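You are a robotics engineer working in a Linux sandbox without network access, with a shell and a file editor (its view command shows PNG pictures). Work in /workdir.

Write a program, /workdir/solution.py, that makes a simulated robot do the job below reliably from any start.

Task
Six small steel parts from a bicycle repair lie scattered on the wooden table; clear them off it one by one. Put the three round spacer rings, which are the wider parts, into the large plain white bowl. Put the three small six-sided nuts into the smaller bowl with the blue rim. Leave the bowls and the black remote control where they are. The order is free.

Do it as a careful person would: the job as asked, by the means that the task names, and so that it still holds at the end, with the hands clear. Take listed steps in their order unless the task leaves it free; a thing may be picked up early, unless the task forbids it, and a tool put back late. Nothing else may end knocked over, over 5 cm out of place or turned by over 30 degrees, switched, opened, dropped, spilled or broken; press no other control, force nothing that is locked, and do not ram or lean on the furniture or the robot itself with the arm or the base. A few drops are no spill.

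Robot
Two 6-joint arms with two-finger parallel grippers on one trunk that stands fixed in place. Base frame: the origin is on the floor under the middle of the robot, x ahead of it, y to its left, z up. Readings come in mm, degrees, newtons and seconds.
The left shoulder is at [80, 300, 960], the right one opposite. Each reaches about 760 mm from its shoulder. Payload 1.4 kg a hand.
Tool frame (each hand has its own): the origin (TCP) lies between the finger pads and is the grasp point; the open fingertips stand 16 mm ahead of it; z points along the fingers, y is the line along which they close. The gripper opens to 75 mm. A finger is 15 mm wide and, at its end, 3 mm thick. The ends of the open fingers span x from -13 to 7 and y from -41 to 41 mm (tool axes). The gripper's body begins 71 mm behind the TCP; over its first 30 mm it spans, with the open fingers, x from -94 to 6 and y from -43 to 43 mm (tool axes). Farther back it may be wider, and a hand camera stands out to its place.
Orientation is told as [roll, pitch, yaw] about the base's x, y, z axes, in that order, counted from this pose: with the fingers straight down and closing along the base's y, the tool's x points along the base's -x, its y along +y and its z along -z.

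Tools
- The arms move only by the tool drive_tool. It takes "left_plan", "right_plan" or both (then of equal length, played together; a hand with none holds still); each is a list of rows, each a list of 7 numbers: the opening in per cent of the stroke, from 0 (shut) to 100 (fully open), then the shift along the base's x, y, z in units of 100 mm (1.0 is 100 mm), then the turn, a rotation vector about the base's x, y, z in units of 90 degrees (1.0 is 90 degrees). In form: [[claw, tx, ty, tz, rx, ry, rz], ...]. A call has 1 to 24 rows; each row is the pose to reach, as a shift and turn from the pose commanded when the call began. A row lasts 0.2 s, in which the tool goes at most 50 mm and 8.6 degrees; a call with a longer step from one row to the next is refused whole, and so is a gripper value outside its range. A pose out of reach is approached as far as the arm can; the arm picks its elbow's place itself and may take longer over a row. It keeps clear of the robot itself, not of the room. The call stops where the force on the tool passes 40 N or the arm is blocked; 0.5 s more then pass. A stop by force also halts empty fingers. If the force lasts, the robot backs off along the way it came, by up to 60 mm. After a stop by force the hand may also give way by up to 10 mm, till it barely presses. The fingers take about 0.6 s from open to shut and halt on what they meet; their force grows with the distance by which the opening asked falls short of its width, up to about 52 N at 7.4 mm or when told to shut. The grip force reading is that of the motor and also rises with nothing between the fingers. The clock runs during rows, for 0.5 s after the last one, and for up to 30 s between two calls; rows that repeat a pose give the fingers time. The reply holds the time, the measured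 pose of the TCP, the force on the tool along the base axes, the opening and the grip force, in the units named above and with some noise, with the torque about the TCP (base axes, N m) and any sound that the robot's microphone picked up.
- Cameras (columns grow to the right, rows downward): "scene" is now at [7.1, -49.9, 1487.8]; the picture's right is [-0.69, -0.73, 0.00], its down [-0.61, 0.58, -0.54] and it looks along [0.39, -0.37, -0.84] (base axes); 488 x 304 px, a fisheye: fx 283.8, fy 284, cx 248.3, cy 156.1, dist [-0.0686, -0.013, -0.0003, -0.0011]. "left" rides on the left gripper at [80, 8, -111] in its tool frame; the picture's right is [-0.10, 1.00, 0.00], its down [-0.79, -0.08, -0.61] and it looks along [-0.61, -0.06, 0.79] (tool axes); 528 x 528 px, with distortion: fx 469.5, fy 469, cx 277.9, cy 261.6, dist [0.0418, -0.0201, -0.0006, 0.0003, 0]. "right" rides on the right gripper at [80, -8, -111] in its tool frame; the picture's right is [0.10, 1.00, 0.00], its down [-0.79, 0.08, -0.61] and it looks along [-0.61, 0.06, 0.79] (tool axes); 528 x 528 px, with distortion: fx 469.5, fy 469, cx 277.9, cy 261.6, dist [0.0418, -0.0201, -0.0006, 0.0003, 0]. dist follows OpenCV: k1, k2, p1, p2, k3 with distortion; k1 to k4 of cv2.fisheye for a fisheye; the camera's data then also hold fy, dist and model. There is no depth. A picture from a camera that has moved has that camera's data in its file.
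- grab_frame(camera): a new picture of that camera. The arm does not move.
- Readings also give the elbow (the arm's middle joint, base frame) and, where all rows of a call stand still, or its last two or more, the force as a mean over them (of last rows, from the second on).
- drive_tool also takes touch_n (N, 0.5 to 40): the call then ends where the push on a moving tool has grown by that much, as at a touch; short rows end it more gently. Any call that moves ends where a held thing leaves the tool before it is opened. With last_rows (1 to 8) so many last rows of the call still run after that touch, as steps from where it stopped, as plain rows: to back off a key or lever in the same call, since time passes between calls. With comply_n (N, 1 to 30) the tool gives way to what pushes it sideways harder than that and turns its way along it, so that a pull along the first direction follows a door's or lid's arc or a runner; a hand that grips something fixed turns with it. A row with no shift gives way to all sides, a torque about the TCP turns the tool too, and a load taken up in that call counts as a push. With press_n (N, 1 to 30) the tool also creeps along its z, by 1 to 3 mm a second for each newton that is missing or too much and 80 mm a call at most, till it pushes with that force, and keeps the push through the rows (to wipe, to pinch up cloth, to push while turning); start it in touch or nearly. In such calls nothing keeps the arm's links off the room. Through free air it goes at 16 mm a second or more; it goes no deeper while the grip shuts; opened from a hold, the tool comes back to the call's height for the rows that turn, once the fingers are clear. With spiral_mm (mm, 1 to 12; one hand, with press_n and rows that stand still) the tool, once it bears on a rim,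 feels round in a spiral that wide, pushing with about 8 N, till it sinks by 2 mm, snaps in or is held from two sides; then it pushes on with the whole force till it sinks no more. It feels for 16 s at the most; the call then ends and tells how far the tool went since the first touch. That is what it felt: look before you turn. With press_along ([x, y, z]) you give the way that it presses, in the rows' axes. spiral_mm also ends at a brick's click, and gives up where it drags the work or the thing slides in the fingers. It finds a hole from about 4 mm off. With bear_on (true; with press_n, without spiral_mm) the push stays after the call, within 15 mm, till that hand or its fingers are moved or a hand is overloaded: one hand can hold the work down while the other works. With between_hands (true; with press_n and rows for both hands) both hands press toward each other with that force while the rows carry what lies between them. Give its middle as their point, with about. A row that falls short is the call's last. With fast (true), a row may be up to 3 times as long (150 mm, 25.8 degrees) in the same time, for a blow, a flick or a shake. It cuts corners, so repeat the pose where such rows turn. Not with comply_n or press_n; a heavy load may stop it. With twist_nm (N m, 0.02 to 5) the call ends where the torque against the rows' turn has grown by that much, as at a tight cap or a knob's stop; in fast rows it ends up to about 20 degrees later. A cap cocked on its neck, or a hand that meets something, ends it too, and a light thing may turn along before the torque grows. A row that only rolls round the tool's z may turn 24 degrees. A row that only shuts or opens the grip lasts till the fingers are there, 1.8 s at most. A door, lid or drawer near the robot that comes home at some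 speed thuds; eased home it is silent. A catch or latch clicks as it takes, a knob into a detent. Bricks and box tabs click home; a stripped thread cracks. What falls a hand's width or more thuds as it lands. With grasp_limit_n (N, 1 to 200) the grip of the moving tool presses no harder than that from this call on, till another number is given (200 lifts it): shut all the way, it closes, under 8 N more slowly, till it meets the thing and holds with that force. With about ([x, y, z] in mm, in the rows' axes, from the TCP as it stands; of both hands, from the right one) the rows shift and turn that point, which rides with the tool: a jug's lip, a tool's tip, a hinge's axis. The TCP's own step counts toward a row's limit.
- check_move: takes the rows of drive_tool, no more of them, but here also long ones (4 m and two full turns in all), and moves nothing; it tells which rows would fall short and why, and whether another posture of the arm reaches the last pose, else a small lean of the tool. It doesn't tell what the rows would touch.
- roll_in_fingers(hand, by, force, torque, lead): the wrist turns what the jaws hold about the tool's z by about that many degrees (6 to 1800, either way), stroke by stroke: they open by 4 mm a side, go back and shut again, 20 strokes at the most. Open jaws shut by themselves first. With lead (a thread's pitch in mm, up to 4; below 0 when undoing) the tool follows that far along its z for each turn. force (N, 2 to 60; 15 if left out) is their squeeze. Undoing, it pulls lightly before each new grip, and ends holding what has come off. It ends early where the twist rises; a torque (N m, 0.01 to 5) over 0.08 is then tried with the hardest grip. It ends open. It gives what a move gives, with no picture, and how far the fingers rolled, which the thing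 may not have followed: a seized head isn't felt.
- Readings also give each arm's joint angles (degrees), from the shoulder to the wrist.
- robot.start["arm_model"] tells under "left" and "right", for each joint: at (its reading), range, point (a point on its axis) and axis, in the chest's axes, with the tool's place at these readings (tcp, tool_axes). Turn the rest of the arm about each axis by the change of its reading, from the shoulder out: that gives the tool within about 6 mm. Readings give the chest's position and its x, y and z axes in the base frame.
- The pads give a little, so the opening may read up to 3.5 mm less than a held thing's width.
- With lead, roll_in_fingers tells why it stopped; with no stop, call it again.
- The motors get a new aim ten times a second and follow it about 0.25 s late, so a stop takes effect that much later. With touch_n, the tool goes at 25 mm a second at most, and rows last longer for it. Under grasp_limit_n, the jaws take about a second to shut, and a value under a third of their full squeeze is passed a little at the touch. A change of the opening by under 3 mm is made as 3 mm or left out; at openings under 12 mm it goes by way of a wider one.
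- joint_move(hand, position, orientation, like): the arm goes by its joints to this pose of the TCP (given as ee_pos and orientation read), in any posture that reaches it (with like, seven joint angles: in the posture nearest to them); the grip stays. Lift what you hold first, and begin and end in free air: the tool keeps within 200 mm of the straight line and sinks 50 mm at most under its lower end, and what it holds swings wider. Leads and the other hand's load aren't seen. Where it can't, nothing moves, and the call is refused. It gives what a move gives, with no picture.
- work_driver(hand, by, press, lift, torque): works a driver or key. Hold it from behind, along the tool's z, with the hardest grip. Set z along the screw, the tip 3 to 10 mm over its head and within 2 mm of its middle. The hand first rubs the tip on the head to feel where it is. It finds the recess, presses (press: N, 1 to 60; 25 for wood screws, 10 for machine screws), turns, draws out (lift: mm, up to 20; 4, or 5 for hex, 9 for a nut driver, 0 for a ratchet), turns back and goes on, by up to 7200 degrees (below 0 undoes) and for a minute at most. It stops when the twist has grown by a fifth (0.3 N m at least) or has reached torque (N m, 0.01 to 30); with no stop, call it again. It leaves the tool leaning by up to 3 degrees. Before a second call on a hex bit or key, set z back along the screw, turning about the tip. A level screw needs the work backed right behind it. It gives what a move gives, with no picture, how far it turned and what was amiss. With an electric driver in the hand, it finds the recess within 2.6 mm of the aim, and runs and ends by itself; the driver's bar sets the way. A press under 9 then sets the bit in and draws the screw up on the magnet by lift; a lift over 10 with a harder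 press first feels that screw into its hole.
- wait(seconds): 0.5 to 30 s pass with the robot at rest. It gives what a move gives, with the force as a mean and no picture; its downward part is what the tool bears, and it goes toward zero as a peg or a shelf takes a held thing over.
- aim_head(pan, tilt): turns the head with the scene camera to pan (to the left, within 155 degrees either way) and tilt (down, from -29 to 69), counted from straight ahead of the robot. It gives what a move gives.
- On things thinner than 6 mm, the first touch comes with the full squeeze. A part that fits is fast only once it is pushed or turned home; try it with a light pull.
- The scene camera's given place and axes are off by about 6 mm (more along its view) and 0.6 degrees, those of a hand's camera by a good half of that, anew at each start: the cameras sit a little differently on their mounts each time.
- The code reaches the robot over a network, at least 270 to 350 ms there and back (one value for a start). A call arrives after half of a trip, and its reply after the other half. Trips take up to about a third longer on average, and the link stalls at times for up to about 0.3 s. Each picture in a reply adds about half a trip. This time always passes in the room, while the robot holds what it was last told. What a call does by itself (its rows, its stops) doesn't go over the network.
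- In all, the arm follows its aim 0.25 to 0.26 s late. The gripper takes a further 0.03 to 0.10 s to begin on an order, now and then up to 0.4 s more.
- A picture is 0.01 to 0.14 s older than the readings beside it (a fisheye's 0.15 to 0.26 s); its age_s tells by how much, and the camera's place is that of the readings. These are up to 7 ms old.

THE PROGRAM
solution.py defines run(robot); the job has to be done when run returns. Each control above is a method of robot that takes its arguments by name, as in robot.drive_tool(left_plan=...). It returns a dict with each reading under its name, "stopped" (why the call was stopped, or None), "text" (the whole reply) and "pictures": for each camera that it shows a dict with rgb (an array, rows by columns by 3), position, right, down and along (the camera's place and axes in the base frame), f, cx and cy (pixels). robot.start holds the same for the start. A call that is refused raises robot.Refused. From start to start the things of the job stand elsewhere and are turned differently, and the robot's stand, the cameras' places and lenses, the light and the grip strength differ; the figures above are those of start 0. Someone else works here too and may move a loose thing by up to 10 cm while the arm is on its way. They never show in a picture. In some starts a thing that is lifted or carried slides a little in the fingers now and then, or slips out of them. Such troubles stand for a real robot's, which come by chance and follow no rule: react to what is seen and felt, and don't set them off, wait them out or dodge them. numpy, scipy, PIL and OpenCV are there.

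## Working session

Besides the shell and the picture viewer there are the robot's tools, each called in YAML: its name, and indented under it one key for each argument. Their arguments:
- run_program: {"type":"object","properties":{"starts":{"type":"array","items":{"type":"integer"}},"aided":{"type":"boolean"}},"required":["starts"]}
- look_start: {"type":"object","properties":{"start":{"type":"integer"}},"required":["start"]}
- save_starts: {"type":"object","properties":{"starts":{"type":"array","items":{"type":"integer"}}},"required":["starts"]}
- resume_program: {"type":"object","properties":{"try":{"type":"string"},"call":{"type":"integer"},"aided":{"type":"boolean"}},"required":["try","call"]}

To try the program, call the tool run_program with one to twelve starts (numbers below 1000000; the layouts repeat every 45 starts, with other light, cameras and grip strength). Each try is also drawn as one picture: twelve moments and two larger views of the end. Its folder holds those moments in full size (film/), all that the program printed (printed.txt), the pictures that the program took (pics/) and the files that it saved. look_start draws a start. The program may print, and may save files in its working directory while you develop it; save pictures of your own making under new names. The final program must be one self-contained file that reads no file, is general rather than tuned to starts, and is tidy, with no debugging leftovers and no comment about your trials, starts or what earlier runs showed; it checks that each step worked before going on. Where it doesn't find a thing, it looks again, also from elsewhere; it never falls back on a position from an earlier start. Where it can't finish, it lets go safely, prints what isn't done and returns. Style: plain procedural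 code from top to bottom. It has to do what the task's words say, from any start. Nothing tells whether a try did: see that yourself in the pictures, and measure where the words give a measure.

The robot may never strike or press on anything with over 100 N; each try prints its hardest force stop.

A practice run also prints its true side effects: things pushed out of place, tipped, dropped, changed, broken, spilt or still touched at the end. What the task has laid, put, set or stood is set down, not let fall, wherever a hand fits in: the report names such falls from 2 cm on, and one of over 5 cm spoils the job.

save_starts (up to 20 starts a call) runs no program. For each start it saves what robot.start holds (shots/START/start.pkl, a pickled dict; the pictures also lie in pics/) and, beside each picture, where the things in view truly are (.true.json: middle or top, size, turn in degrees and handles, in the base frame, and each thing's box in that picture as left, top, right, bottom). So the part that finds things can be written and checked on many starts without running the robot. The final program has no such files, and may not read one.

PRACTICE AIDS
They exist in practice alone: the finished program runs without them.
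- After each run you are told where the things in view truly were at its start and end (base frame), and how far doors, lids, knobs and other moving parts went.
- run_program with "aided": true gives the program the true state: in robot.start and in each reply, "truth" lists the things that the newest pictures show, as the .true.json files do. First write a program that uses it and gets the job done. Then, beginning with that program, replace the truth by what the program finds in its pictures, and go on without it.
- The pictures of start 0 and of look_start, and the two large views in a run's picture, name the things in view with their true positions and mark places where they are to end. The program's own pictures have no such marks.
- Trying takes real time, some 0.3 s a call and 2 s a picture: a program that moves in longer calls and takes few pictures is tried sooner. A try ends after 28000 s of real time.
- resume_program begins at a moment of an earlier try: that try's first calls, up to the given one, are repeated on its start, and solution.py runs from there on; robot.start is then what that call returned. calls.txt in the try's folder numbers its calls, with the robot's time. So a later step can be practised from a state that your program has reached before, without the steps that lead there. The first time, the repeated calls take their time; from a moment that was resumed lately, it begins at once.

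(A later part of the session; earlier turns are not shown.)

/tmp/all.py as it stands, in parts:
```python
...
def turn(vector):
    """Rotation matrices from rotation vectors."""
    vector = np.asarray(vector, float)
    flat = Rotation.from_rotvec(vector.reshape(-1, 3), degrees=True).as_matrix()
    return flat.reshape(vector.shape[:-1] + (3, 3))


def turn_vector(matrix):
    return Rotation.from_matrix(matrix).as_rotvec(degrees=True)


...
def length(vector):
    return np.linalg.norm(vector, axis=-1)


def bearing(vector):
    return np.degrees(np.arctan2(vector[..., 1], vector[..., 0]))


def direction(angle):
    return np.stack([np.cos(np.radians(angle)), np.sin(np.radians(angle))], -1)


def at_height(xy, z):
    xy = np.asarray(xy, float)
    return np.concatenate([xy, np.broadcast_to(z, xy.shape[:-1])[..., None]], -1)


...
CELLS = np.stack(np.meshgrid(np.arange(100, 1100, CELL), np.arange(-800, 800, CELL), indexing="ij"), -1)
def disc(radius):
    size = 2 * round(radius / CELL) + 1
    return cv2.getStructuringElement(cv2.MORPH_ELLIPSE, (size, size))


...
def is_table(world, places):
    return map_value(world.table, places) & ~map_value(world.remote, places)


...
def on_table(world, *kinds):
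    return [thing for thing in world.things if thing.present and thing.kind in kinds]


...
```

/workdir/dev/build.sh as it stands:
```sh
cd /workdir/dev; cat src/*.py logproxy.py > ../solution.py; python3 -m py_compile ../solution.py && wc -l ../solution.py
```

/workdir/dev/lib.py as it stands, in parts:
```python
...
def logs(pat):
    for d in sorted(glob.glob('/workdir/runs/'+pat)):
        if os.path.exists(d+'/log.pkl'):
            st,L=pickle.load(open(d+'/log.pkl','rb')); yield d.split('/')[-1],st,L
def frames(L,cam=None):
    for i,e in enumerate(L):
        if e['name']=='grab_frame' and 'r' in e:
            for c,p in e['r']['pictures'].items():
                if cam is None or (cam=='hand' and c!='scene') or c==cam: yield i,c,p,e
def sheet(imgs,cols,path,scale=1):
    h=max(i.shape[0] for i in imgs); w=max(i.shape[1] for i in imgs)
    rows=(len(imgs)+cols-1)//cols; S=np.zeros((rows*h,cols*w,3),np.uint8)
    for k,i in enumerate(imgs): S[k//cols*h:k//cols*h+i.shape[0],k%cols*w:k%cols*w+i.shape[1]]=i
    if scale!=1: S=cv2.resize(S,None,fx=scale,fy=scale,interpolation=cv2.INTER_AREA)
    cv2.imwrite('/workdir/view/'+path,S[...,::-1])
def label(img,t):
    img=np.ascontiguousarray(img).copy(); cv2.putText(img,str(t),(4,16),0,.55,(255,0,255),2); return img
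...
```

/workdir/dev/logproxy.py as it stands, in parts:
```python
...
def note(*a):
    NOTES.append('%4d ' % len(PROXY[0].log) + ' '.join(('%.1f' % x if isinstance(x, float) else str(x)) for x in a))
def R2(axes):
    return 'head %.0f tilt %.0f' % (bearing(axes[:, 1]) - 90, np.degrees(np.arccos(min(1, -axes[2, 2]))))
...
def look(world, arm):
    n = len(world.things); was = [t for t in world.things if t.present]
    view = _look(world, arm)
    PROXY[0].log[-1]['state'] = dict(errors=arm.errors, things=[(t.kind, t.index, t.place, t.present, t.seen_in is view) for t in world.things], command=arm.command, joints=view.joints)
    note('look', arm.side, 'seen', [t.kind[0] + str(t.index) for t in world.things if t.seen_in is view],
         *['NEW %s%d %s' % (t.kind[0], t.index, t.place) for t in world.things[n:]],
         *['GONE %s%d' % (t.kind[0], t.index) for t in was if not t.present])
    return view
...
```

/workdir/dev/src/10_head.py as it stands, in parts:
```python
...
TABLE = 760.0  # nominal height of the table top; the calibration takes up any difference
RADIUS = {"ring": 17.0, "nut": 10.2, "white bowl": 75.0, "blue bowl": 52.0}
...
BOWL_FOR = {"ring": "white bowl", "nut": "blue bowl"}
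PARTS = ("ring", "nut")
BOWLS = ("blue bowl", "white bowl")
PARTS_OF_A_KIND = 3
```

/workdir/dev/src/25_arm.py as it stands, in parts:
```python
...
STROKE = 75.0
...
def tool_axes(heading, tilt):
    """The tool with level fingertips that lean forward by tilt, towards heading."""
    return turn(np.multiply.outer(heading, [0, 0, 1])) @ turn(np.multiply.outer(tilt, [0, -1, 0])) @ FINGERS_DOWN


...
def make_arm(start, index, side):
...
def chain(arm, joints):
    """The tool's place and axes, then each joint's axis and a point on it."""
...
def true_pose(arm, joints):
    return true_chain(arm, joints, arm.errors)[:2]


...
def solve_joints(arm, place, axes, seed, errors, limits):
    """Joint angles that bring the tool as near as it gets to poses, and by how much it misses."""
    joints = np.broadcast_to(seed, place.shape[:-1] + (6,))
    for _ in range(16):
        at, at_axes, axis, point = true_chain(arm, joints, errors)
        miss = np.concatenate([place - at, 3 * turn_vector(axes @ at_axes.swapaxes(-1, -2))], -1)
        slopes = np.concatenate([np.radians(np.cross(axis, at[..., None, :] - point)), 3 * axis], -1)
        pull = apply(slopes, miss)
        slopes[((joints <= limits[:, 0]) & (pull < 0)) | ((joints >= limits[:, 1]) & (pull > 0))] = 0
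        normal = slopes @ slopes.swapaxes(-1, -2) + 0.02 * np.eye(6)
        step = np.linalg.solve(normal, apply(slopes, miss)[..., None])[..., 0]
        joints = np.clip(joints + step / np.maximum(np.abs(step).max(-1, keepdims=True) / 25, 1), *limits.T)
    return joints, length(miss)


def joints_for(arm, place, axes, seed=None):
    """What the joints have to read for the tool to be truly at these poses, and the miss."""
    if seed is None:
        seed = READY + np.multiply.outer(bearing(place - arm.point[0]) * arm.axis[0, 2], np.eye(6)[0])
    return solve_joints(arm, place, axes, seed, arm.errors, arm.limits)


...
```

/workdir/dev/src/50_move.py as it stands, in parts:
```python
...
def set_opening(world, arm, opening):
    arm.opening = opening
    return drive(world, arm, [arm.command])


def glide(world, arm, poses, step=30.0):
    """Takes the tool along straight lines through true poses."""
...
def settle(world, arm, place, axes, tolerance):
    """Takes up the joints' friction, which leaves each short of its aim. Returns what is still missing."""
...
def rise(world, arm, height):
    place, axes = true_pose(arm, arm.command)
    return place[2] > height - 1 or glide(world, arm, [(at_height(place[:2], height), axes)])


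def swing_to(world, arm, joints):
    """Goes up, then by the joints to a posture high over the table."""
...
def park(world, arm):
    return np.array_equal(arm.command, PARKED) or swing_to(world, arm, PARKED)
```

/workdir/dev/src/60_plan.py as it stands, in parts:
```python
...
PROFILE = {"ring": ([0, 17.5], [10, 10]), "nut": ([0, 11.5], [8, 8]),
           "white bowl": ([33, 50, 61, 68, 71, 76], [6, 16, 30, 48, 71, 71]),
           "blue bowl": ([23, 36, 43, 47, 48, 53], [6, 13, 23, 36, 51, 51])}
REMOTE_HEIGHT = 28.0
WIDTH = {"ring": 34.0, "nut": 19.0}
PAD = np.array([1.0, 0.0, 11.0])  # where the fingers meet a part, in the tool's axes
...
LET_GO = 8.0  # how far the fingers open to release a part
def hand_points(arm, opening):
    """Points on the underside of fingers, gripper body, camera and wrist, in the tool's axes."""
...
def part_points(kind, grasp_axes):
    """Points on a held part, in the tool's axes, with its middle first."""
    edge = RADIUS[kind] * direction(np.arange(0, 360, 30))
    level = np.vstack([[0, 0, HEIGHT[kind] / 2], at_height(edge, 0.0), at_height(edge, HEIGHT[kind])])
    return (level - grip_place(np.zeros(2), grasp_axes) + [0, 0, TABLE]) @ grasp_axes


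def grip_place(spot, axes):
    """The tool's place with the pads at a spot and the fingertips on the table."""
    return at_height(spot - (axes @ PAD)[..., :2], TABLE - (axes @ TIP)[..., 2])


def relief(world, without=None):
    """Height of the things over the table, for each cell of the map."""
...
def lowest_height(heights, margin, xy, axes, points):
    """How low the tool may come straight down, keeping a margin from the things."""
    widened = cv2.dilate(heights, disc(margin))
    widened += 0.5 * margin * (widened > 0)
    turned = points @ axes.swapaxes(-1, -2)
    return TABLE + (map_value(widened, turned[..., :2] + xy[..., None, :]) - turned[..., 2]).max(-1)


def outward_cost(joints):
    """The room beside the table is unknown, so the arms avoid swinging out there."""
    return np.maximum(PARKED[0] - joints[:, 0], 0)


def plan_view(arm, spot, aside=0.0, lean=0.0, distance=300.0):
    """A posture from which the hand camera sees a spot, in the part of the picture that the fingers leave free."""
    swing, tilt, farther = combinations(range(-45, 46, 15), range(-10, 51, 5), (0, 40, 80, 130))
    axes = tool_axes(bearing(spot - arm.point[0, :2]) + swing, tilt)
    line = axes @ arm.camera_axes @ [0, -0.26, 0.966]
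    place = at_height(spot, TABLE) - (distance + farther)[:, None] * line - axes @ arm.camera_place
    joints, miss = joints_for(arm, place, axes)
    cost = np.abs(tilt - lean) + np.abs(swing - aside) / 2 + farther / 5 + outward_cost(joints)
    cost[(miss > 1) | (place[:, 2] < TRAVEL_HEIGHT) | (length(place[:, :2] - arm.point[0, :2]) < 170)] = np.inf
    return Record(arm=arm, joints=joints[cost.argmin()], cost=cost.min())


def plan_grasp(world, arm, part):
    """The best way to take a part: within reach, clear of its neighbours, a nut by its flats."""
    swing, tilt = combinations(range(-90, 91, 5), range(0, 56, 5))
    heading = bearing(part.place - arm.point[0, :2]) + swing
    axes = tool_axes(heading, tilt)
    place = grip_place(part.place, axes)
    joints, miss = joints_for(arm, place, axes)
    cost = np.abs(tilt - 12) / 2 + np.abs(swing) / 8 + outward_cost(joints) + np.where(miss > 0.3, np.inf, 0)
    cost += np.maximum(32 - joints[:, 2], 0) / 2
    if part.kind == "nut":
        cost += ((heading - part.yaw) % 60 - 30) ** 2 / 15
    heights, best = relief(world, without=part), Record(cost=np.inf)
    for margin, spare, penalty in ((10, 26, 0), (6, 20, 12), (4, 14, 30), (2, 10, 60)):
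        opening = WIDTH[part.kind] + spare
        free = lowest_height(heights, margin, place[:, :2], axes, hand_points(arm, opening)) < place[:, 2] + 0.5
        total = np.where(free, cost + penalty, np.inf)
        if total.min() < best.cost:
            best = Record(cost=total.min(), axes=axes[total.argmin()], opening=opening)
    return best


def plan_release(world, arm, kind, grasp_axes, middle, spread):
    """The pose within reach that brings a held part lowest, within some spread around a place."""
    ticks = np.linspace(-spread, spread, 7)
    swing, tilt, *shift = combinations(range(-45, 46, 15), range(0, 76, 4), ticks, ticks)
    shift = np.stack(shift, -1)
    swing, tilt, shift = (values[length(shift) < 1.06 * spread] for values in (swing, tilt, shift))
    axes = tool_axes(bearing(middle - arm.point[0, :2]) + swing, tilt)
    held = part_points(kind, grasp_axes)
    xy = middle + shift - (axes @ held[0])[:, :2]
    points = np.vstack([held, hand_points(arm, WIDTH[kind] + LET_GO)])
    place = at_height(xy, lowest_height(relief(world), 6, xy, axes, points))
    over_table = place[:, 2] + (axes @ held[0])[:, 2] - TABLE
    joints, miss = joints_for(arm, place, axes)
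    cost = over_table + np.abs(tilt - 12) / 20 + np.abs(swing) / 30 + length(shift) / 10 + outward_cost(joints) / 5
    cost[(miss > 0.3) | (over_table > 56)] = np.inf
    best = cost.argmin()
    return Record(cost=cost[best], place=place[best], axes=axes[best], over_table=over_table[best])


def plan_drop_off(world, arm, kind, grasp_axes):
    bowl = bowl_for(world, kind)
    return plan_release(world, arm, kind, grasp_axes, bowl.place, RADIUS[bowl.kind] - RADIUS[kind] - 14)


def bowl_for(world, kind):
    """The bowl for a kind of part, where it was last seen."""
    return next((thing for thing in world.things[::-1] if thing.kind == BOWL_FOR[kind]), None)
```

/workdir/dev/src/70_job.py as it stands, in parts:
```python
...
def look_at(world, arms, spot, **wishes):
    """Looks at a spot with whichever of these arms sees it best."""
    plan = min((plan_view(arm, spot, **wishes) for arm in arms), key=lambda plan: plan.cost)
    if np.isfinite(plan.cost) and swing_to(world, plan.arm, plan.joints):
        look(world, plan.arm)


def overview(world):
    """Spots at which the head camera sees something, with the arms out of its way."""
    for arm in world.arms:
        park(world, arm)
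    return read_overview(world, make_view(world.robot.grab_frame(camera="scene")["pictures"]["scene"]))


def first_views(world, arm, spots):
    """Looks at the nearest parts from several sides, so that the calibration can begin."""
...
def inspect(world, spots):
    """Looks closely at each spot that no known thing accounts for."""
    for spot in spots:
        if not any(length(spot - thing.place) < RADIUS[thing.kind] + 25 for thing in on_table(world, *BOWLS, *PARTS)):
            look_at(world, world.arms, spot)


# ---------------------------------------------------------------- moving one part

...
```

run_program:
  starts: [36,25]
  aided: true

```text
start 36: the program ran to its end; ended at 199 s after 128 calls; force stops 0; side effects: bay table is still touched; spacer is still touched; picture: runs/009_start36/film.png
truly, at the start (base frame, mm): stem spacer middle [304.0, 287.0, 765.0], turned 175.0 degrees; cereal bowl middle [548.0, 59.0, 796.0], turned -67.0 degrees; stem spacer middle [355.0, 159.0, 765.0], turned 64.0 degrees; stem spacer middle [351.0, -41.0, 765.0], turned 76.0 degrees; axle nut middle [434.0, -304.0, 764.0], turned 88.0 degrees; prep bowl middle [464.0, -190.0, 786.0], turned -22.0 degrees; axle nut middle [267.0, -218.0, 764.0], turned -96.0 degrees; axle nut middle [315.0, -328.0, 764.0], turned 128.0 degrees
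truly, at the end (base frame, mm): stem spacer middle [304.0, 286.0, 765.0], turned 176.0 degrees; cereal bowl middle [548.0, 59.0, 796.0], turned -67.0 degrees; stem spacer middle [355.0, 158.0, 765.0], turned 64.0 degrees; stem spacer middle [351.0, -42.0, 765.0], turned 71.0 degrees; prep bowl middle [464.0, -190.0, 786.0], turned -22.0 degrees; television remote middle [688.0, 200.0, 770.0], turned 180.0 degrees; bay table middle [628.0, -30.0, 380.0], turned 180.0 degrees
truly, parts that move: remote channel button slides from 0 (shut) to 4 (open) mm: -0 at the start, -0 to -0 on the way, -0 at the end; remote power button slides from 0 (shut) to 4 (open) mm: -0 at the start, -0 to -0 on the way, -0 at the end
Traceback (most recent call last):
  File "solution.py", line 917, in run
    try: _run(p)
         ~~~~^^^
  File "solution.py", line 876, in run
    deliver(world, min(parts, key=lambda part: (part.tries, part.kind, part.place[0])))
    ~~~~~~~^^^^^^^^^^^^^^^^^^^^^^^^^^^^^^^^^^^^^^^^^^^^^^^^^^^^^^^^^^^^^^^^^^^^^^^^^^^^
  File "solution.py", line 854, in deliver
    if put(world, arm, part.kind, grasp):
       ~~~^^^^^^^^^^^^^^^^^^^^^^^^^^^^^^
  File "solution.py", line 819, in put
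    if not carry(world, arm, kind, grasp, release):
           ~~~~~^^^^^^^^^^^^^^^^^^^^^^^^^^^^^^^^^^
  File "solution.py", line 814, in carry
    return glide(world, arm, poses, 25) and holds(arm, kind)
           ~~~~~^^^^^^^^^^^^^^^^^^^^^^^
  File "solution.py", line 572, in glide
    return drive(world, arm, path[1:])
  File "solution.py", line 547, in drive
    reply = world.robot.drive_tool(**{arm.side + "_plan": rows.tolist()})
  File "solution.py", line 896, in call
    r = getattr(s.r, name)(**k)
Refused: row 14 steps farther than a row can; nothing moved

start 25: the program ran to its end; ended at 48 s after 34 calls; force stops 0; side effects: nut is still touched; picture: runs/009_start25/film.png
truly, at the start (base frame, mm): stem spacer middle [678.0, 195.0, 765.0], turned -106.0 degrees; cereal bowl middle [765.0, 69.0, 796.0], turned -8.0 degrees; stem spacer middle [629.0, 119.0, 765.0], turned -62.0 degrees; stem spacer middle [590.0, -22.0, 765.0], turned 13.0 degrees; axle nut middle [763.0, -321.0, 764.0], turned 146.0 degrees; axle nut middle [635.0, -244.0, 764.0], turned 63.0 degrees
truly, at the end (base frame, mm): stem spacer middle [678.0, 195.0, 765.0], turned -106.0 degrees; cereal bowl middle [765.0, 69.0, 796.0], turned -8.0 degrees; stem spacer middle [629.0, 119.0, 765.0], turned -62.0 degrees; stem spacer middle [590.0, -22.0, 765.0], turned 13.0 degrees; axle nut middle [763.0, -321.0, 764.0], turned 146.0 degrees; prep bowl middle [815.0, -202.0, 786.0], turned -54.0 degrees; axle nut middle [635.0, -370.0, 764.0], turned -117.0 degrees
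Traceback (most recent call last):
  File "solution.py", line 917, in run
    try: _run(p)
         ~~~~^^^
  File "solution.py", line 876, in run
    deliver(world, min(parts, key=lambda part: (part.tries, part.kind, part.place[0])))
    ~~~~~~~^^^^^^^^^^^^^^^^^^^^^^^^^^^^^^^^^^^^^^^^^^^^^^^^^^^^^^^^^^^^^^^^^^^^^^^^^^^^
  File "solution.py", line 854, in deliver
    if put(world, arm, part.kind, grasp):
       ~~~^^^^^^^^^^^^^^^^^^^^^^^^^^^^^^
  File "solution.py", line 819, in put
    if not carry(world, arm, kind, grasp, release):
           ~~~~~^^^^^^^^^^^^^^^^^^^^^^^^^^^^^^^^^^
  File "solution.py", line 814, in carry
    return glide(world, arm, poses, 25) and holds(arm, kind)
           ~~~~~^^^^^^^^^^^^^^^^^^^^^^^
  File "solution.py", line 572, in glide
    return drive(world, arm, path[1:])
  File "solution.py", line 547, in drive
    reply = world.robot.drive_tool(**{arm.side + "_plan": rows.tolist()})
  File "solution.py", line 896, in call
    r = getattr(s.r, name)(**k)
Refused: row 6 steps farther than a row can; nothing moved
```

```bash
cd /workdir; cat runs/009_start36/notes.txt runs/009_start25/notes.txt; cd dev; python3 - <<'EOF'
from lib import *
for n,st,L in logs('009*'):
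    rows=np.array([v for v in L[-1]['k'].values()][0]); print((rows[:,1:]*[100,100,100,90,90,90]).round(0)[3:16].tolist())
    print(L[-2]['r']['text'])
EOF
```

```text
   6 look right seen ['n0', 'n1'] NEW n0 [ 454.6 -294.2] NEW n1 [ 272.9 -217.1]
   8 look right seen ['n1', 'r2'] NEW r2 [346.3 -28. ]
  10 look right seen ['n1', 'n3'] NEW n3 [ 333.4 -323.4]
  13 look left seen ['r4'] NEW r4 [291.3 282. ]
  15 look left seen ['r4', 'r5'] NEW r5 [356.5 156. ]
  17 look left seen ['r4', 'r5']
  20 look right seen ['n0', 'b6'] NEW b6 [ 458.1 -183.6]
  23 look left seen ['w7'] NEW w7 [558.9  63.9]
  26 look right seen ['b6']
  28 look right seen ['b6']
  28 options nut [ 260.1 -209.9] [(31.55053085455021, 0), (36.957823890139444, 1)]
  30 look right seen ['n1', 'n3', 'b6']
  32 look right seen ['n1', 'n3']
  34 look right seen ['n1']
  39 look right seen ['n1']
  39 pick right nut [ 258.1 -204.8] missing [-1.  -0.6 -1.2] present True 4.8 45.0 head -5 tilt 10
  40 width 20.3
  42 look right seen ['b6']
  42 bowl seen True
  46 release 13.5 head 18 tilt 12 missing [-1.3 -1.8 -1.4] width 20.3
  50 options nut [ 308.3 -314.7] [(46.25615403794444, 0), (64.92844493819683, 1)]
  52 look right seen ['n0', 'n3']
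  54 look right seen ['n3']
  56 look right seen ['n3']
  61 look right seen ['n3']
  61 pick right nut [ 304.  -317.7] missing [-1.4 -0.5 -0.8] present True 3.6 45.0 head -19 tilt 10
  62 width 20.3
  64 look right seen ['b6']
  64 bowl seen True
  66 release 21.3 head 18 tilt 12 missing [ 0.2 -0.3 -0.4] width 20.3
  70 options nut [ 422.3 -291.8] [(44.41469324794238, 0), (112.37944673304433, 1)]
  72 look right seen ['n0']
  74 look right seen ['n0', 'b6']
  76 look right seen ['n0']
  79 look right seen ['n0']
  79 pick right nut [ 421.8 -287. ] missing [0.2 0.4 0.5] present True 1.4 45.0 head 2 tilt 10
  80 width 20.3
  82 look right seen ['b6']
  82 bowl seen True
  86 release 21.4 head 18 tilt 12 missing [-2.7 -0.5 -4.3] width 20.3
  90 options ring [312.8 285.7] [(44.5692659685636, 0), (32.8935626242509, 1)]
  93 look left seen ['r4', 'r5']
  95 look left seen ['r4', 'r5']
  97 look left seen ['r4']
 100 look left seen ['r4']
 100 pick left ring [320.4 292.7] missing [-0.5  0.1 -0.2] present True 1.0 60.0 head -3 tilt 10
 101 width 28.5
 104 options ring [330.8 -21.9] [(42.61878435495191, 0), (35.461173110692286, 1)]
 106 look left seen ['r2', 'b6']
 108 look left seen ['r2', 'b6']
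 110 look left seen ['r2']
 113 look left seen ['r2']
 113 pick left ring [352.6 -42.2] missing [0.5 0.2 0.2] present True 1.0 60.0 head -50 tilt 10
 114 width 28.5
 117 options ring [357.4 154.6] [(38.4802954867806, 0), (32.890747140102484, 1)]
 119 look left seen ['r2', 'r5', 'w7']
 121 look left seen ['r5']
 123 look left seen ['r5']
 126 look left seen ['r5']
 126 pick left ring [361.3 154. ] missing [ 0.4 -0.3  1.3] present True 1.0 60.0 head -26 tilt 10
 127 width 32.3
 127 REFUSED drive_tool row 14 steps farther than a row can; nothing moved
 128 cpu 42.8
   6 look right seen ['n0', 'n1'] NEW n0 [ 650.8 -238.9] NEW n1 [ 790.9 -312.6]
   8 look right seen ['n0', 'n2'] NEW n2 [ 651.8 -361.1]
  10 look right seen ['n0', 'n1', 'n2']
  13 look left seen ['r3', 'r4', 'r5'] NEW r3 [695.8 186.8] NEW r4 [593.7 -28.3] NEW r5 [640.8 111.3]
  15 look left seen ['r3', 'r4', 'r5']
  17 look left seen ['r3', 'r4', 'r5']
  19 look left seen ['r3', 'r5', 'w6'] NEW w6 [768.3  50.1]
  23 look right seen ['n1', 'b7'] NEW b7 [ 817.  -201.2]
  23 options nut [ 631.2 -366.8] [(119.69548219764381, 0)]
  25 look right seen ['n0', 'n1', 'n2']
  27 look right seen ['n1', 'n2']
  29 look right seen ['n2']
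  32 look right seen ['n2']
  32 pick right nut [ 632.5 -368.2] missing [0.1 0.4 0.3] present True 9.2 45.0 head -27 tilt 25
  33 width 20.5
  33 REFUSED drive_tool row 6 steps farther than a row can; nothing moved
  34 cpu 10.7
[[-0.0, 0.0, 93.0, 0.0, 0.0, 0.0], [-4.0, 0.0, 119.0, -0.0, -1.0, 0.0], [-74.0, 7.0, 37.0, 2.0, 21.0, 0.0], [-55.0, 19.0, 45.0, 1.0, 16.0, 3.0], [-36.0, 30.0, 54.0, 0.0, 11.0, 5.0], [-18.0, 42.0, 62.0, -0.0, 6.0, 8.0], [1.0, 54.0, 70.0, -1.0, 1.0, 10.0], [19.0, 66.0, 78.0, -2.0, -4.0, 13.0], [38.0, 78.0, 86.0, -2.0, -9.0, 15.0], [56.0, 90.0, 94.0, -3.0, -14.0, 18.0], [75.0, 102.0, 102.0, -4.0, -19.0, 20.0], [93.0, 114.0, 111.0, -5.0, -23.0, 23.0], [112.0, 125.0, 119.0, -5.0, -28.0, 25.0]]
clock: 46.9
left_ee_pos: [218.3, 385.2, 1021.8]
left_orientation: [0.6, 0.3, 28.1]
left_ft_force: [2.1, 0.1, 1.5]
left_mean force: [2.11, 0.52, 1.31]
left_ft_torque: [0.04, 0.08, 0.05]
left_width: 74.9
left_grip_force: 0.1
left_joint angles: [-27.8, -9.5, 0.0, 103.8, 86.0, 90.6, 0.3]
left_elbow: [39.1, 289.0, 1219.9]
right_ee_pos: [632.2, -369.2, 780.5]
right_orientation: [-1.8, -26.3, -22.4]
right_ft_force: [0.2, -0.4, 1.5]
right_mean force: [1.73, -0.6, 1.7]
right_ft_torque: [0.09, 0.05, 0.04]
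right_width: 20.5
right_grip_force: 58.2
right_joint angles: [-5.4, 68.2, 0.0, 45.1, 41.9, 99.2, 15.4]
right_elbow: [324.1, -325.2, 1058.0]
right joints allow a turn about the tool's z of: [100.0, -130.0]
chest position: [0.1, 0.2, 959.9]
chest axes: [[1.0, 0.0, 0.0], [0.0, 1.0, 0.0], [0.0, 0.0, 1.0]]
head pan, tilt: [0.1, 55.0]
[[-0.0, 0.0, 85.0, 0.0, 0.0, -0.0], [-0.0, 0.0, 106.0, 0.0, 0.0, -0.0], [21.0, -11.0, 106.0, -0.0, -1.0, -0.0], [43.0, -21.0, 106.0, -1.0, -1.0, -0.0], [65.0, -32.0, 106.0, -1.0, -2.0, -0.0], [86.0, -43.0, 106.0, -1.0, -3.0, -1.0], [108.0, -54.0, 106.0, -2.0, -3.0, -1.0], [129.0, -65.0, 106.0, -2.0, -4.0, -1.0], [151.0, -75.0, 106.0, -2.0, -5.0, -1.0], [172.0, -86.0, 106.0, -3.0, -6.0, -1.0], [119.0, -62.0, 8.0, 6.0, 13.0, -1.0]]
clock: 198.2
left_ee_pos: [351.7, 165.3, 774.9]
left_orientation: [-1.7, -6.7, -23.5]
left_ft_force: [-0.5, 1.0, 2.7]
left_mean force: [-0.95, 0.48, 2.69]
left_ft_torque: [0.01, 0.07, -0.06]
left_width: 32.3
left_grip_force: 60.3
left_joint angles: [23.9, 29.8, 0.0, 116.5, 27.0, 88.3, 0.4]
left_elbow: [198.1, 239.1, 1188.8]
right_ee_pos: [216.8, -385.0, 1022.7]
right_orientation: [-0.6, 0.3, -27.8]
right_ft_force: [0.8, -1.1, 0.4]
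right_mean force: [1.11, -0.36, 0.43]
right_ft_torque: [-0.02, 0.07, 0.01]
right_width: 75.0
right_grip_force: 0.0
right_joint angles: [-27.9, -9.8, 0.0, 103.8, 86.3, 90.6, -0.1]
right_elbow: [38.1, -288.1, 1219.7]
left joints allow a turn about the tool's z of: [120.0, -120.0]
chest position: [0.1, -0.1, 960.1]
chest axes: [[1.0, 0.0, 0.0], [0.0, 1.0, 0.0], [0.0, 0.0, 1.0]]
head pan, tilt: [0.1, 55.0]
```

```bash
cd /workdir/dev; python3 - <<'EOF'
from lib import *
ims=[]
for n,st,L in logs('009_start36'):
    for i,c,p,e in frames(L,'hand'):
        if i+1 in (32,34,39,42,64,97,100,126): ims.append(label(p['rgb'],i+1))
    for e in L:
        if 'r' in e and e['r'].get('truth'): last=e['r']['truth']
    for i,c,p,e in frames(L,'hand'):
        if i+1 in (42,64,82,93): print(i+1,[(t['name'],t['centre'],t['yaw'],t['tilt']) for t in e['r']['truth'] if 'nut' in t['name']])
sheet(ims,4,'a.png',.72)
EOF
```

```text
42 [('axle nut', [466.0, -188.0, 870.0], -72.0, 2)]
64 [('axle nut', [465.0, -190.0, 771.0], -73.0, 0), ('axle nut', [464.0, -194.0, 863.0], 163.0, 2)]
82 [('axle nut', [463.0, -190.0, 866.0], 104.0, 2), ('axle nut', [465.0, -190.0, 771.0], -73.0, 0), ('axle nut', [464.0, -191.0, 779.0], 164.0, 0)]
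93 [('axle nut', [447.0, -200.0, 777.0], 126.0, 41), ('axle nut', [467.0, -180.0, 771.0], -69.0, 0), ('axle nut', [458.0, -196.0, 776.0], 173.0, 41)]
```

View /workdir/view/a.png

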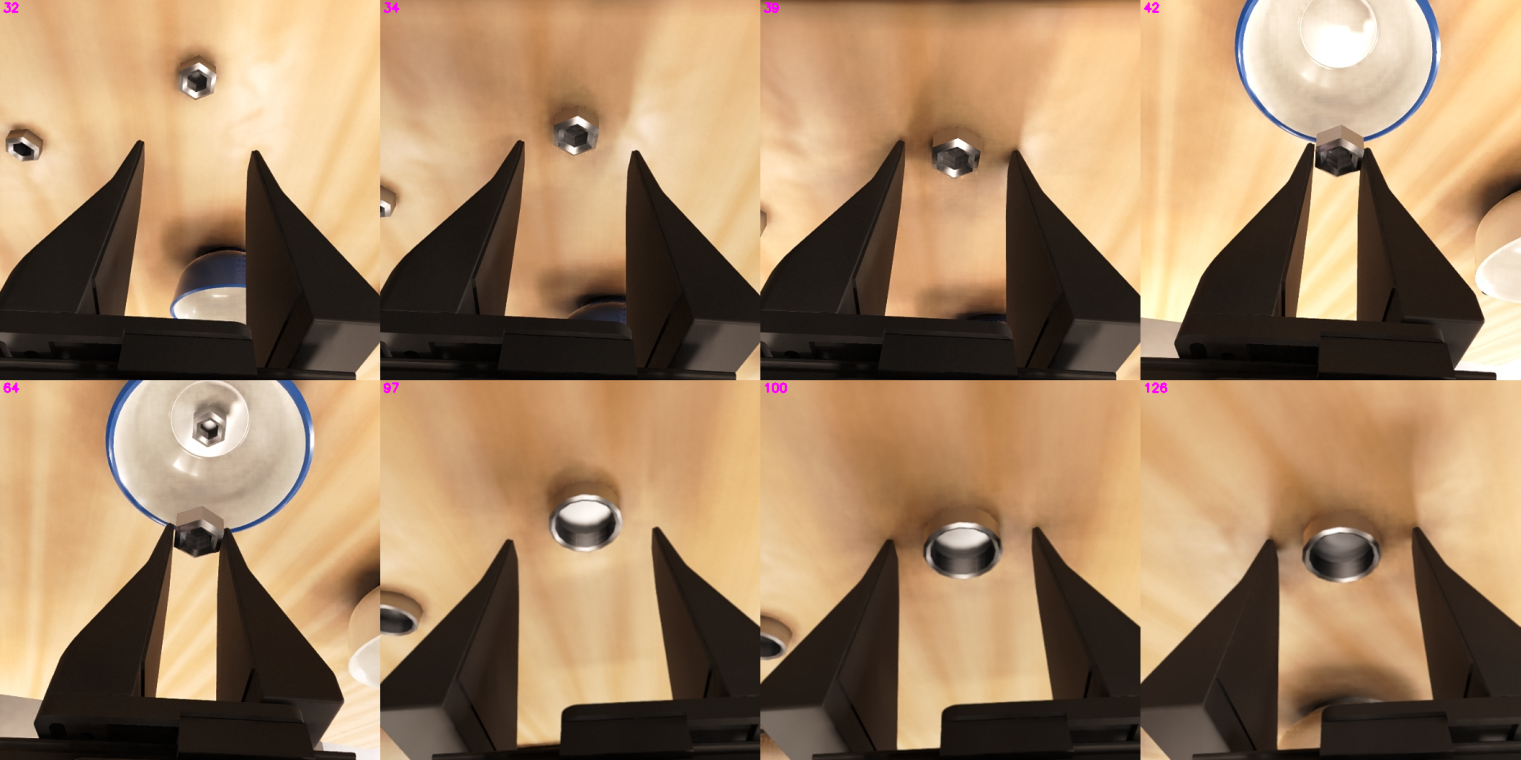

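```bash
cd /workdir/dev
python3 - <<'EOF'
s=open('src/25_arm.py').read()
s=s.replace('''        normal = slopes @ slopes.swapaxes(-1, -2) + 0.02 * np.eye(6)
''','''        normal = slopes @ slopes.swapaxes(-1, -2) + np.multiply.outer(0.005 + 0.04 * length(miss), np.eye(6))
''')
s=s.replace("for _ in range(16):","for _ in range(20):")
open('src/25_arm.py','w').write(s)

s=open('src/60_plan.py').read()
s=s.replace('WIDTH = {"ring": 34.0, "nut": 19.0}','WIDTH = {"ring": 34.0, "nut": 22.0}')
s=s.replace("[6, 16, 30, 48, 71, 71]","[8, 16, 30, 48, 71, 71]").replace("[6, 13, 23, 36, 51, 51]","[7, 13, 23, 36, 51, 51]")
s=s.replace("cost += ((heading - part.yaw) % 60 - 30) ** 2 / 15","cost += np.abs((heading - part.yaw) % 60 - 30) / 4")
s=s.replace("((10, 26, 0), (6, 20, 12), (4, 14, 30), (2, 10, 60))","((10, 24, 0), (6, 18, 12), (4, 12, 30), (2, 8, 60))")
s=s.replace("    return Record(arm=arm, joints=joints[cost.argmin()], cost=cost.min())","    best = cost.argmin()\n    return Record(cost=cost[best], arm=arm, joints=joints[best], place=place[best], axes=axes[best])")
s=s.replace("def plan_release(world, arm, kind, grasp_axes, middle, spread):","def plan_release(world, arm, kind, grasp_axes, middle, spread, wish=0.0):")
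s=s.replace("length(shift) / 10 + outward_cost(joints) / 5","length(shift - wish) / 4\n    cost += outward_cost(joints) / 5")
s=s.replace("axes=axes[best], over_table=over_table[best])","axes=axes[best], tilt=tilt[best], over_table=over_table[best])")
s=s.replace('''    bowl = bowl_for(world, kind)
    return plan_release(world, arm, kind, grasp_axes, bowl.place, RADIUS[bowl.kind] - RADIUS[kind] - 14)
''','''    """The release of a part in its bowl; each part of a kind gets its own third of the floor."""
    bowl = bowl_for(world, kind)
    beside = RADIUS[kind] * direction(120.0 * world.delivered.count(kind))
    return plan_release(world, arm, kind, grasp_axes, bowl.place, RADIUS[bowl.kind] - RADIUS[kind] - 14, beside)


def plan_set_aside(world, arm, kind, grasp_axes):
    """The release of a part on a free piece of table that both arms reach."""
    free = cv2.erode((world.table & (relief(world) == 0)).astype(np.uint8), disc(70), borderValue=0) > 0
    farther = np.maximum(*(length(CELLS - each.point[0, :2]) for each in world.arms))
    spot = CELLS.reshape(-1, 2)[np.where(free, farther, np.inf).argmin()]
    return plan_release(world, arm, kind, grasp_axes, spot, 3.0)


def plan_route(world, arm, kind, start, end):
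    """Corners of a way between two places that does not lead over the wrong bowl."""
    way = end - start
    aside = direction(bearing(way) + 90)
    for bowl in on_table(world, *BOWLS):
        share = (bowl.place - start) @ way / (way @ way + 1e-9)
        berth = RADIUS[bowl.kind] + 50
        if bowl.kind != BOWL_FOR[kind] and 0 < share < 1 and abs((bowl.place - start) @ aside) < berth - 10:
            corners = [bowl.place + berth * aside, bowl.place - berth * aside]
            in_reach = [corner for corner in corners if length(corner - arm.point[0, :2]) < length(end - arm.point[0, :2]) + 30]
            return [start, *sorted(in_reach, key=lambda corner: length(corner - start) + length(end - corner))[:1], end]
    return [start, end]
''')
open('src/60_plan.py','w').write(s)

s=open('src/70_job.py').read()
a=s.index('# ---------------------------------------------------------------- moving one part')
s=s[:a]+'''def sweep(world):
    """Searches the table within reach with the hand cameras, beginning behind the bowls."""
    spots = [bowl.place + (RADIUS[bowl.kind] + 40) * direction(bearing(bowl.place) + swing)
             for bowl in on_table(world, *BOWLS) for swing in (-50, 50)]
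    spots += [spot for spot in CELLS[30::60, 40::80].swapaxes(0, 1).reshape(-1, 2) if is_table(world, spot)
              and min(length(spot - arm.point[0, :2]) for arm in world.arms) < 720]
    for spot in spots:
        if all_found(world):
            break
        look_at(world, world.arms, spot, distance=360)


def all_found(world):
    return all(on_table(world, BOWL_FOR[kind]) and
               len(on_table(world, kind)) + world.delivered.count(kind) >= PARTS_OF_A_KIND for kind in PARTS)


# ---------------------------------------------------------------- moving one part

def holds(arm, kind):
    return arm.opening == 0 and WIDTH[kind] - 9 < arm.width < WIDTH[kind] + 2


def pick(world, arm, part):
    """Comes down on a part in stages, looking at each. Returns the grasp if the part is held."""
    grasp = plan_grasp(world, arm, part)
    if not np.isfinite(grasp.cost):
        return None
    arm.opening = grasp.opening
    for heights, step in (((100, 55), 30), ((14,), 15)):
        poses = [(grip_place(part.place, grasp.axes) + [0, 0, height], grasp.axes) for height in heights]
        arrived = glide(world, arm, poses, step)
        look(world, arm)
        if not (arrived and part.present):
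            return None
    target = grip_place(part.place, grasp.axes)
    glide(world, arm, [(target, grasp.axes)], 8)
    settle(world, arm, target - [0, 0, 1], grasp.axes, 1.8)
    look(world, arm)
    missing = grip_place(part.place, grasp.axes) - true_pose(arm, arm.joints)[0]
    note("pick", arm.side, part.kind, part.place, "missing", missing, "present", part.present, grasp.cost, grasp.opening, R2(grasp.axes))
    if not part.present or length(missing[:2]) > 5 or missing[2] < -4.5:
        return None
    set_opening(world, arm, 0.0)
    note("width", arm.width)
    return grasp if holds(arm, part.kind) else None


def carry(world, arm, kind, grasp, goal):
    """Takes a held part to a pose, or as low over it as is safe. False if it is lost on the way."""
    start, start_axes = true_pose(arm, arm.command)
    corners = np.array(plan_route(world, arm, kind, start[:2], goal.place[:2]))
    marks = np.r_[0, np.cumsum(length(np.diff(corners, axis=0)) + 1e-6)]
    swing = turn_vector(goal.axes @ start_axes.T)
    share = np.linspace(0, 1, int(max(marks[-1] / 24, length(swing) / 5.5)) + 2)
    xy = np.column_stack([np.interp(share * marks[-1], marks, values) for values in corners.T])
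    axes = turn(np.outer(share, swing)) @ start_axes
    points = np.vstack([part_points(kind, grasp.axes), hand_points(arm, WIDTH[kind])])
    heights = np.full(len(share), lowest_height(relief(world), 24, xy, axes, points).max() + 16)
    heights = np.maximum(heights, start[2] + share * (goal.place[2] - start[2]))
    return glide(world, arm, zip(at_height(xy, heights), axes)) and holds(arm, kind)


def approach_bowl(world, arm, kind, grasp):
    """Carries a part to above its bowl and makes sure that the bowl is still there. Returns the release."""
    for attempt in range(3):
        bowl, views = bowl_for(world, kind), []
        release = plan_drop_off(world, arm, kind, grasp.axes)
        if attempt or release.tilt > 35:  # from over the release, the camera may not see enough of the rim
            viewpoint = plan_view(arm, bowl.place, distance=300 + 40 * attempt)
            if not (np.isfinite(viewpoint.cost) and carry(world, arm, kind, grasp, viewpoint)):
                return None
            views.append(look(world, arm))
            bowl, release = bowl_for(world, kind), plan_drop_off(world, arm, kind, grasp.axes)
        if not (np.isfinite(release.cost) and carry(world, arm, kind, grasp, release)):
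            return None
        views.append(look(world, arm))
        if bowl.present and any(bowl.seen_in is view for view in views):
            release = plan_drop_off(world, arm, kind, grasp.axes)
            return release if np.isfinite(release.cost) else None
    return None


def set_down(world, arm, kind, release):
    """Lowers a held part to its release and lets go. True if it was held until there."""
    above = at_height(release.place[:2], true_pose(arm, arm.command)[0][2]), release.axes
    glide(world, arm, [above, (release.place, release.axes)], 12)
    if not holds(arm, kind):
        return False
    missing = settle(world, arm, release.place, release.axes, 3.0)
    note("release", release.over_table, R2(release.axes), "missing", missing, "width", arm.width)
    set_opening(world, arm, max(arm.width, WIDTH[kind] - 4) + LET_GO)
    glide(world, arm, [above], 15)
    return True


def choose_arm(world, part):
    """The arm that best takes a part and, if one can, also reaches its bowl."""
    options = []
    for arm in world.arms:
        grasp = plan_grasp(world, arm, part)
        if np.isfinite(grasp.cost):
            options.append((grasp.cost + 2 * min(plan_drop_off(world, arm, part.kind, grasp.axes).cost, 500), arm.index))
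    note("options", part.kind, part.index, part.place, np.array(options).ravel())
    return world.arms[min(options)[1]] if options else None


def deliver(world, part):
    """One try at bringing a part into its bowl, or to where the other arm can take it on."""
    kind, arm = part.kind, choose_arm(world, part)
    part.tries += 1
    if arm is None:
        return
    if arm.side not in bowl_for(world, kind).seen_by:
        look_at(world, [arm], bowl_for(world, kind).place, distance=340)
    grasp = look_at(world, [arm], part.place) and part.present and pick(world, arm, part)
    if grasp:
        part.present = False
        release = approach_bowl(world, arm, kind, grasp)
        if release and set_down(world, arm, kind, release):
            world.delivered.append(kind)
        elif holds(arm, kind):
            release = plan_set_aside(world, arm, kind, grasp.axes)
            if carry(world, arm, kind, grasp, release):
                set_down(world, arm, kind, release)
        else:
            note("LOST", kind, true_pose(arm, arm.joints)[0])
    elif arm.opening == 0:
        set_opening(world, arm, WIDTH[kind] + 8)
    rise(world, arm, TABLE + 100)
    arm.opening = STROKE


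# ---------------------------------------------------------------- the job

def next_part(world):
    parts = [part for part in on_table(world, *PARTS) if part.tries < 3 and on_table(world, BOWL_FOR[part.kind])]
    return min(parts, key=lambda part: (part.tries, part.kind, part.place[0]), default=None)


def run(robot):
    world = Record(robot=robot, things=[], sightings=[], delivered=[],
                   arms=[make_arm(robot.start, index, side) for index, side in enumerate(("right", "left"))])
    robot.aim_head(pan=0, tilt=55)
    spots = overview(world)
    for arm in world.arms:
        first_views(world, arm, spots)
    for _ in range(24):
        inspect(world, spots)
        if next_part(world) is None and not all_found(world):
            sweep(world)
        if next_part(world) is None:
            break
        for _ in range(10):
            if next_part(world) is not None:
                deliver(world, next_part(world))
        spots = overview(world)
    for arm in world.arms:
        park(world, arm)
    print("delivered", world.delivered, [(t.kind, t.place) for t in on_table(world, *PARTS)])
'''
s=s.replace('''    if np.isfinite(plan.cost) and swing_to(world, plan.arm, plan.joints):
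        look(world, plan.arm)
''','''    return np.isfinite(plan.cost) and swing_to(world, plan.arm, plan.joints) and look(world, plan.arm)
''')
open('src/70_job.py','w').write(s)
s=open('src/50_move.py').read()
s=s.replace('''    return place[2] > height - 1 or glide(world, arm, [(at_height(place[:2], height), axes)])
''','''    if place[2] < height - 5 or arm.width < arm.opening - 5:
        glide(world, arm, [(at_height(place[:2], max(height, place[2])), axes)])
''')
open('src/50_move.py','w').write(s)
EOF
sh build.sh
python3 - <<'EOF'
from lib import *
st=pickle.load(open('../shots/3/start.pkl','rb')); a=make_arm(st,0,'right')
rng=np.random.default_rng(0)
q=rng.uniform([-40,0,22,-60,50,-80],[70,90,140,85,130,80],(3000,6)); p,R=chain(a,q)[:2]; ok=(p[:,2]>750)&(p[:,2]<1050)&(R[:,2,2]<-.2)&(length(p[:,:2]-[60,-300])>170)
j,m=joints_for(a,p[ok],R[ok]); print(ok.sum(),(m>.3).mean(),np.percentile(m,[50,90,99,100]))
P=np.array([[632,-369,780+z] for z in range(0,200,20)],float); j,m=joints_for(a,P,np.broadcast_to(tool_axes(-27.,10.),(10,3,3))); print(np.c_[j,m])
EOF
```

```text
1003 ../solution.py
933 0.0 [0. 0. 0. 0.]
[[-7.4 79.2 22.  62.1 93.3 19.4 26.8]
 [-7.4 77.1 22.  63.8 93.3 19.4 28.3]
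 [-7.4 74.9 22.  65.4 93.3 19.4 30.3]
 [-7.4 72.8 22.  66.8 93.3 19.4 32.7]
 [-7.4 70.7 22.  68.2 93.3 19.4 35.6]
 [-7.4 68.6 22.  69.4 93.3 19.4 38.8]
 [-7.4 66.5 22.  70.5 93.3 19.4 42.5]
 [-7.4 64.5 22.  71.5 93.3 19.4 46.5]
 [-7.4 62.4 22.  72.3 93.3 19.4 51. ]
 [-7.4 60.4 22.  73.  93.2 19.4 55.8]]
```

```bash
cd /workdir; ls; ls dev dev/src; wc -l dev/src/*; cat dev/build.sh; cat dev/logproxy.py
```

```text
__pycache__
dev
pics
runs
shots
solution.py
start0
view
dev:
005_start0.obs
005_start14.obs
005_start26.obs
an1.py
an2.py
an3.py
base.py
build.sh
cam.py
collect.py
kin.py
layouts.py
lib.py
logproxy.py
old_scene.py
reach.py
src
t_find.py
t_replay.py
t_scene.py
tips.py
vis.py

dev/src:
10_head.py
20_geom.py
25_arm.py
30_cam.py
40_find.py
42_head.py
45_calib.py
50_move.py
60_plan.py
70_job.py
   30 dev/src/10_head.py
   38 dev/src/20_geom.py
   97 dev/src/25_arm.py
   50 dev/src/30_cam.py
  126 dev/src/40_find.py
   46 dev/src/42_head.py
  138 dev/src/45_calib.py
   87 dev/src/50_move.py
  155 dev/src/60_plan.py
  194 dev/src/70_job.py
  961 total
cd /workdir/dev; cat src/*.py logproxy.py > ../solution.py; python3 -m py_compile ../solution.py && wc -l ../solution.py


# ================= DEV ONLY =================
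import pickle, time, traceback
NOTES = []
PROXY = []
def note(*a):
    NOTES.append('%4d ' % len(PROXY[0].log) + ' '.join(('%.1f' % x if isinstance(x, float) else str(x)) for x in a))
def R2(axes):
    return 'head %.0f tilt %.0f' % (bearing(axes[:, 1]) - 90, np.degrees(np.arccos(min(1, -axes[2, 2]))))
class Proxy:
    def __init__(s, robot):
        s.r = robot; s.start = robot.start; s.Refused = robot.Refused; s.log = []; s.last = robot.start; s.world = None
    def __getattr__(s, name):
        def call(**k):
            try:
                r = getattr(s.r, name)(**k)
            except s.r.Refused as e:
                note('REFUSED', name, str(e)[:300]); s.log.append(dict(name=name, k=k, refused=str(e))); raise
            if 'clock' in r: s.last = r
            s.log.append(dict(name=name, k=k, r=r, last={a: b for a, b in s.last.items() if a not in ('pictures', 'truth', 'text', 'arm_model')}))
            if r.get('stopped'): note('STOPPED', name, r['stopped'])
            return r
        return call
_look = look
def look(world, arm):
    n = len(world.things); was = [t for t in world.things if t.present]
    view = _look(world, arm)
    PROXY[0].log[-1]['state'] = dict(errors=arm.errors, things=[(t.kind, t.index, t.place, t.present, t.seen_in is view) for t in world.things], command=arm.command, joints=view.joints)
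    note('look', arm.side, 'seen', [t.kind[0] + str(t.index) for t in world.things if t.seen_in is view],
         *['NEW %s%d %s' % (t.kind[0], t.index, t.place) for t in world.things[n:]],
         *['GONE %s%d' % (t.kind[0], t.index) for t in was if not t.present])
    return view
_run = run
def run(robot):
    np.set_printoptions(precision=1, suppress=True, linewidth=200, legacy='1.25')
    p = Proxy(robot); PROXY.append(p); PROXY[0] = p; NOTES.clear(); t = time.process_time()
    try: _run(p)
    except Exception: print(traceback.format_exc())
    finally:
        note('cpu', time.process_time() - t)
        pickle.dump((robot.start, p.log), open('log.pkl', 'wb')); open('notes.txt', 'w').write('\n'.join(NOTES) + '\n')
```

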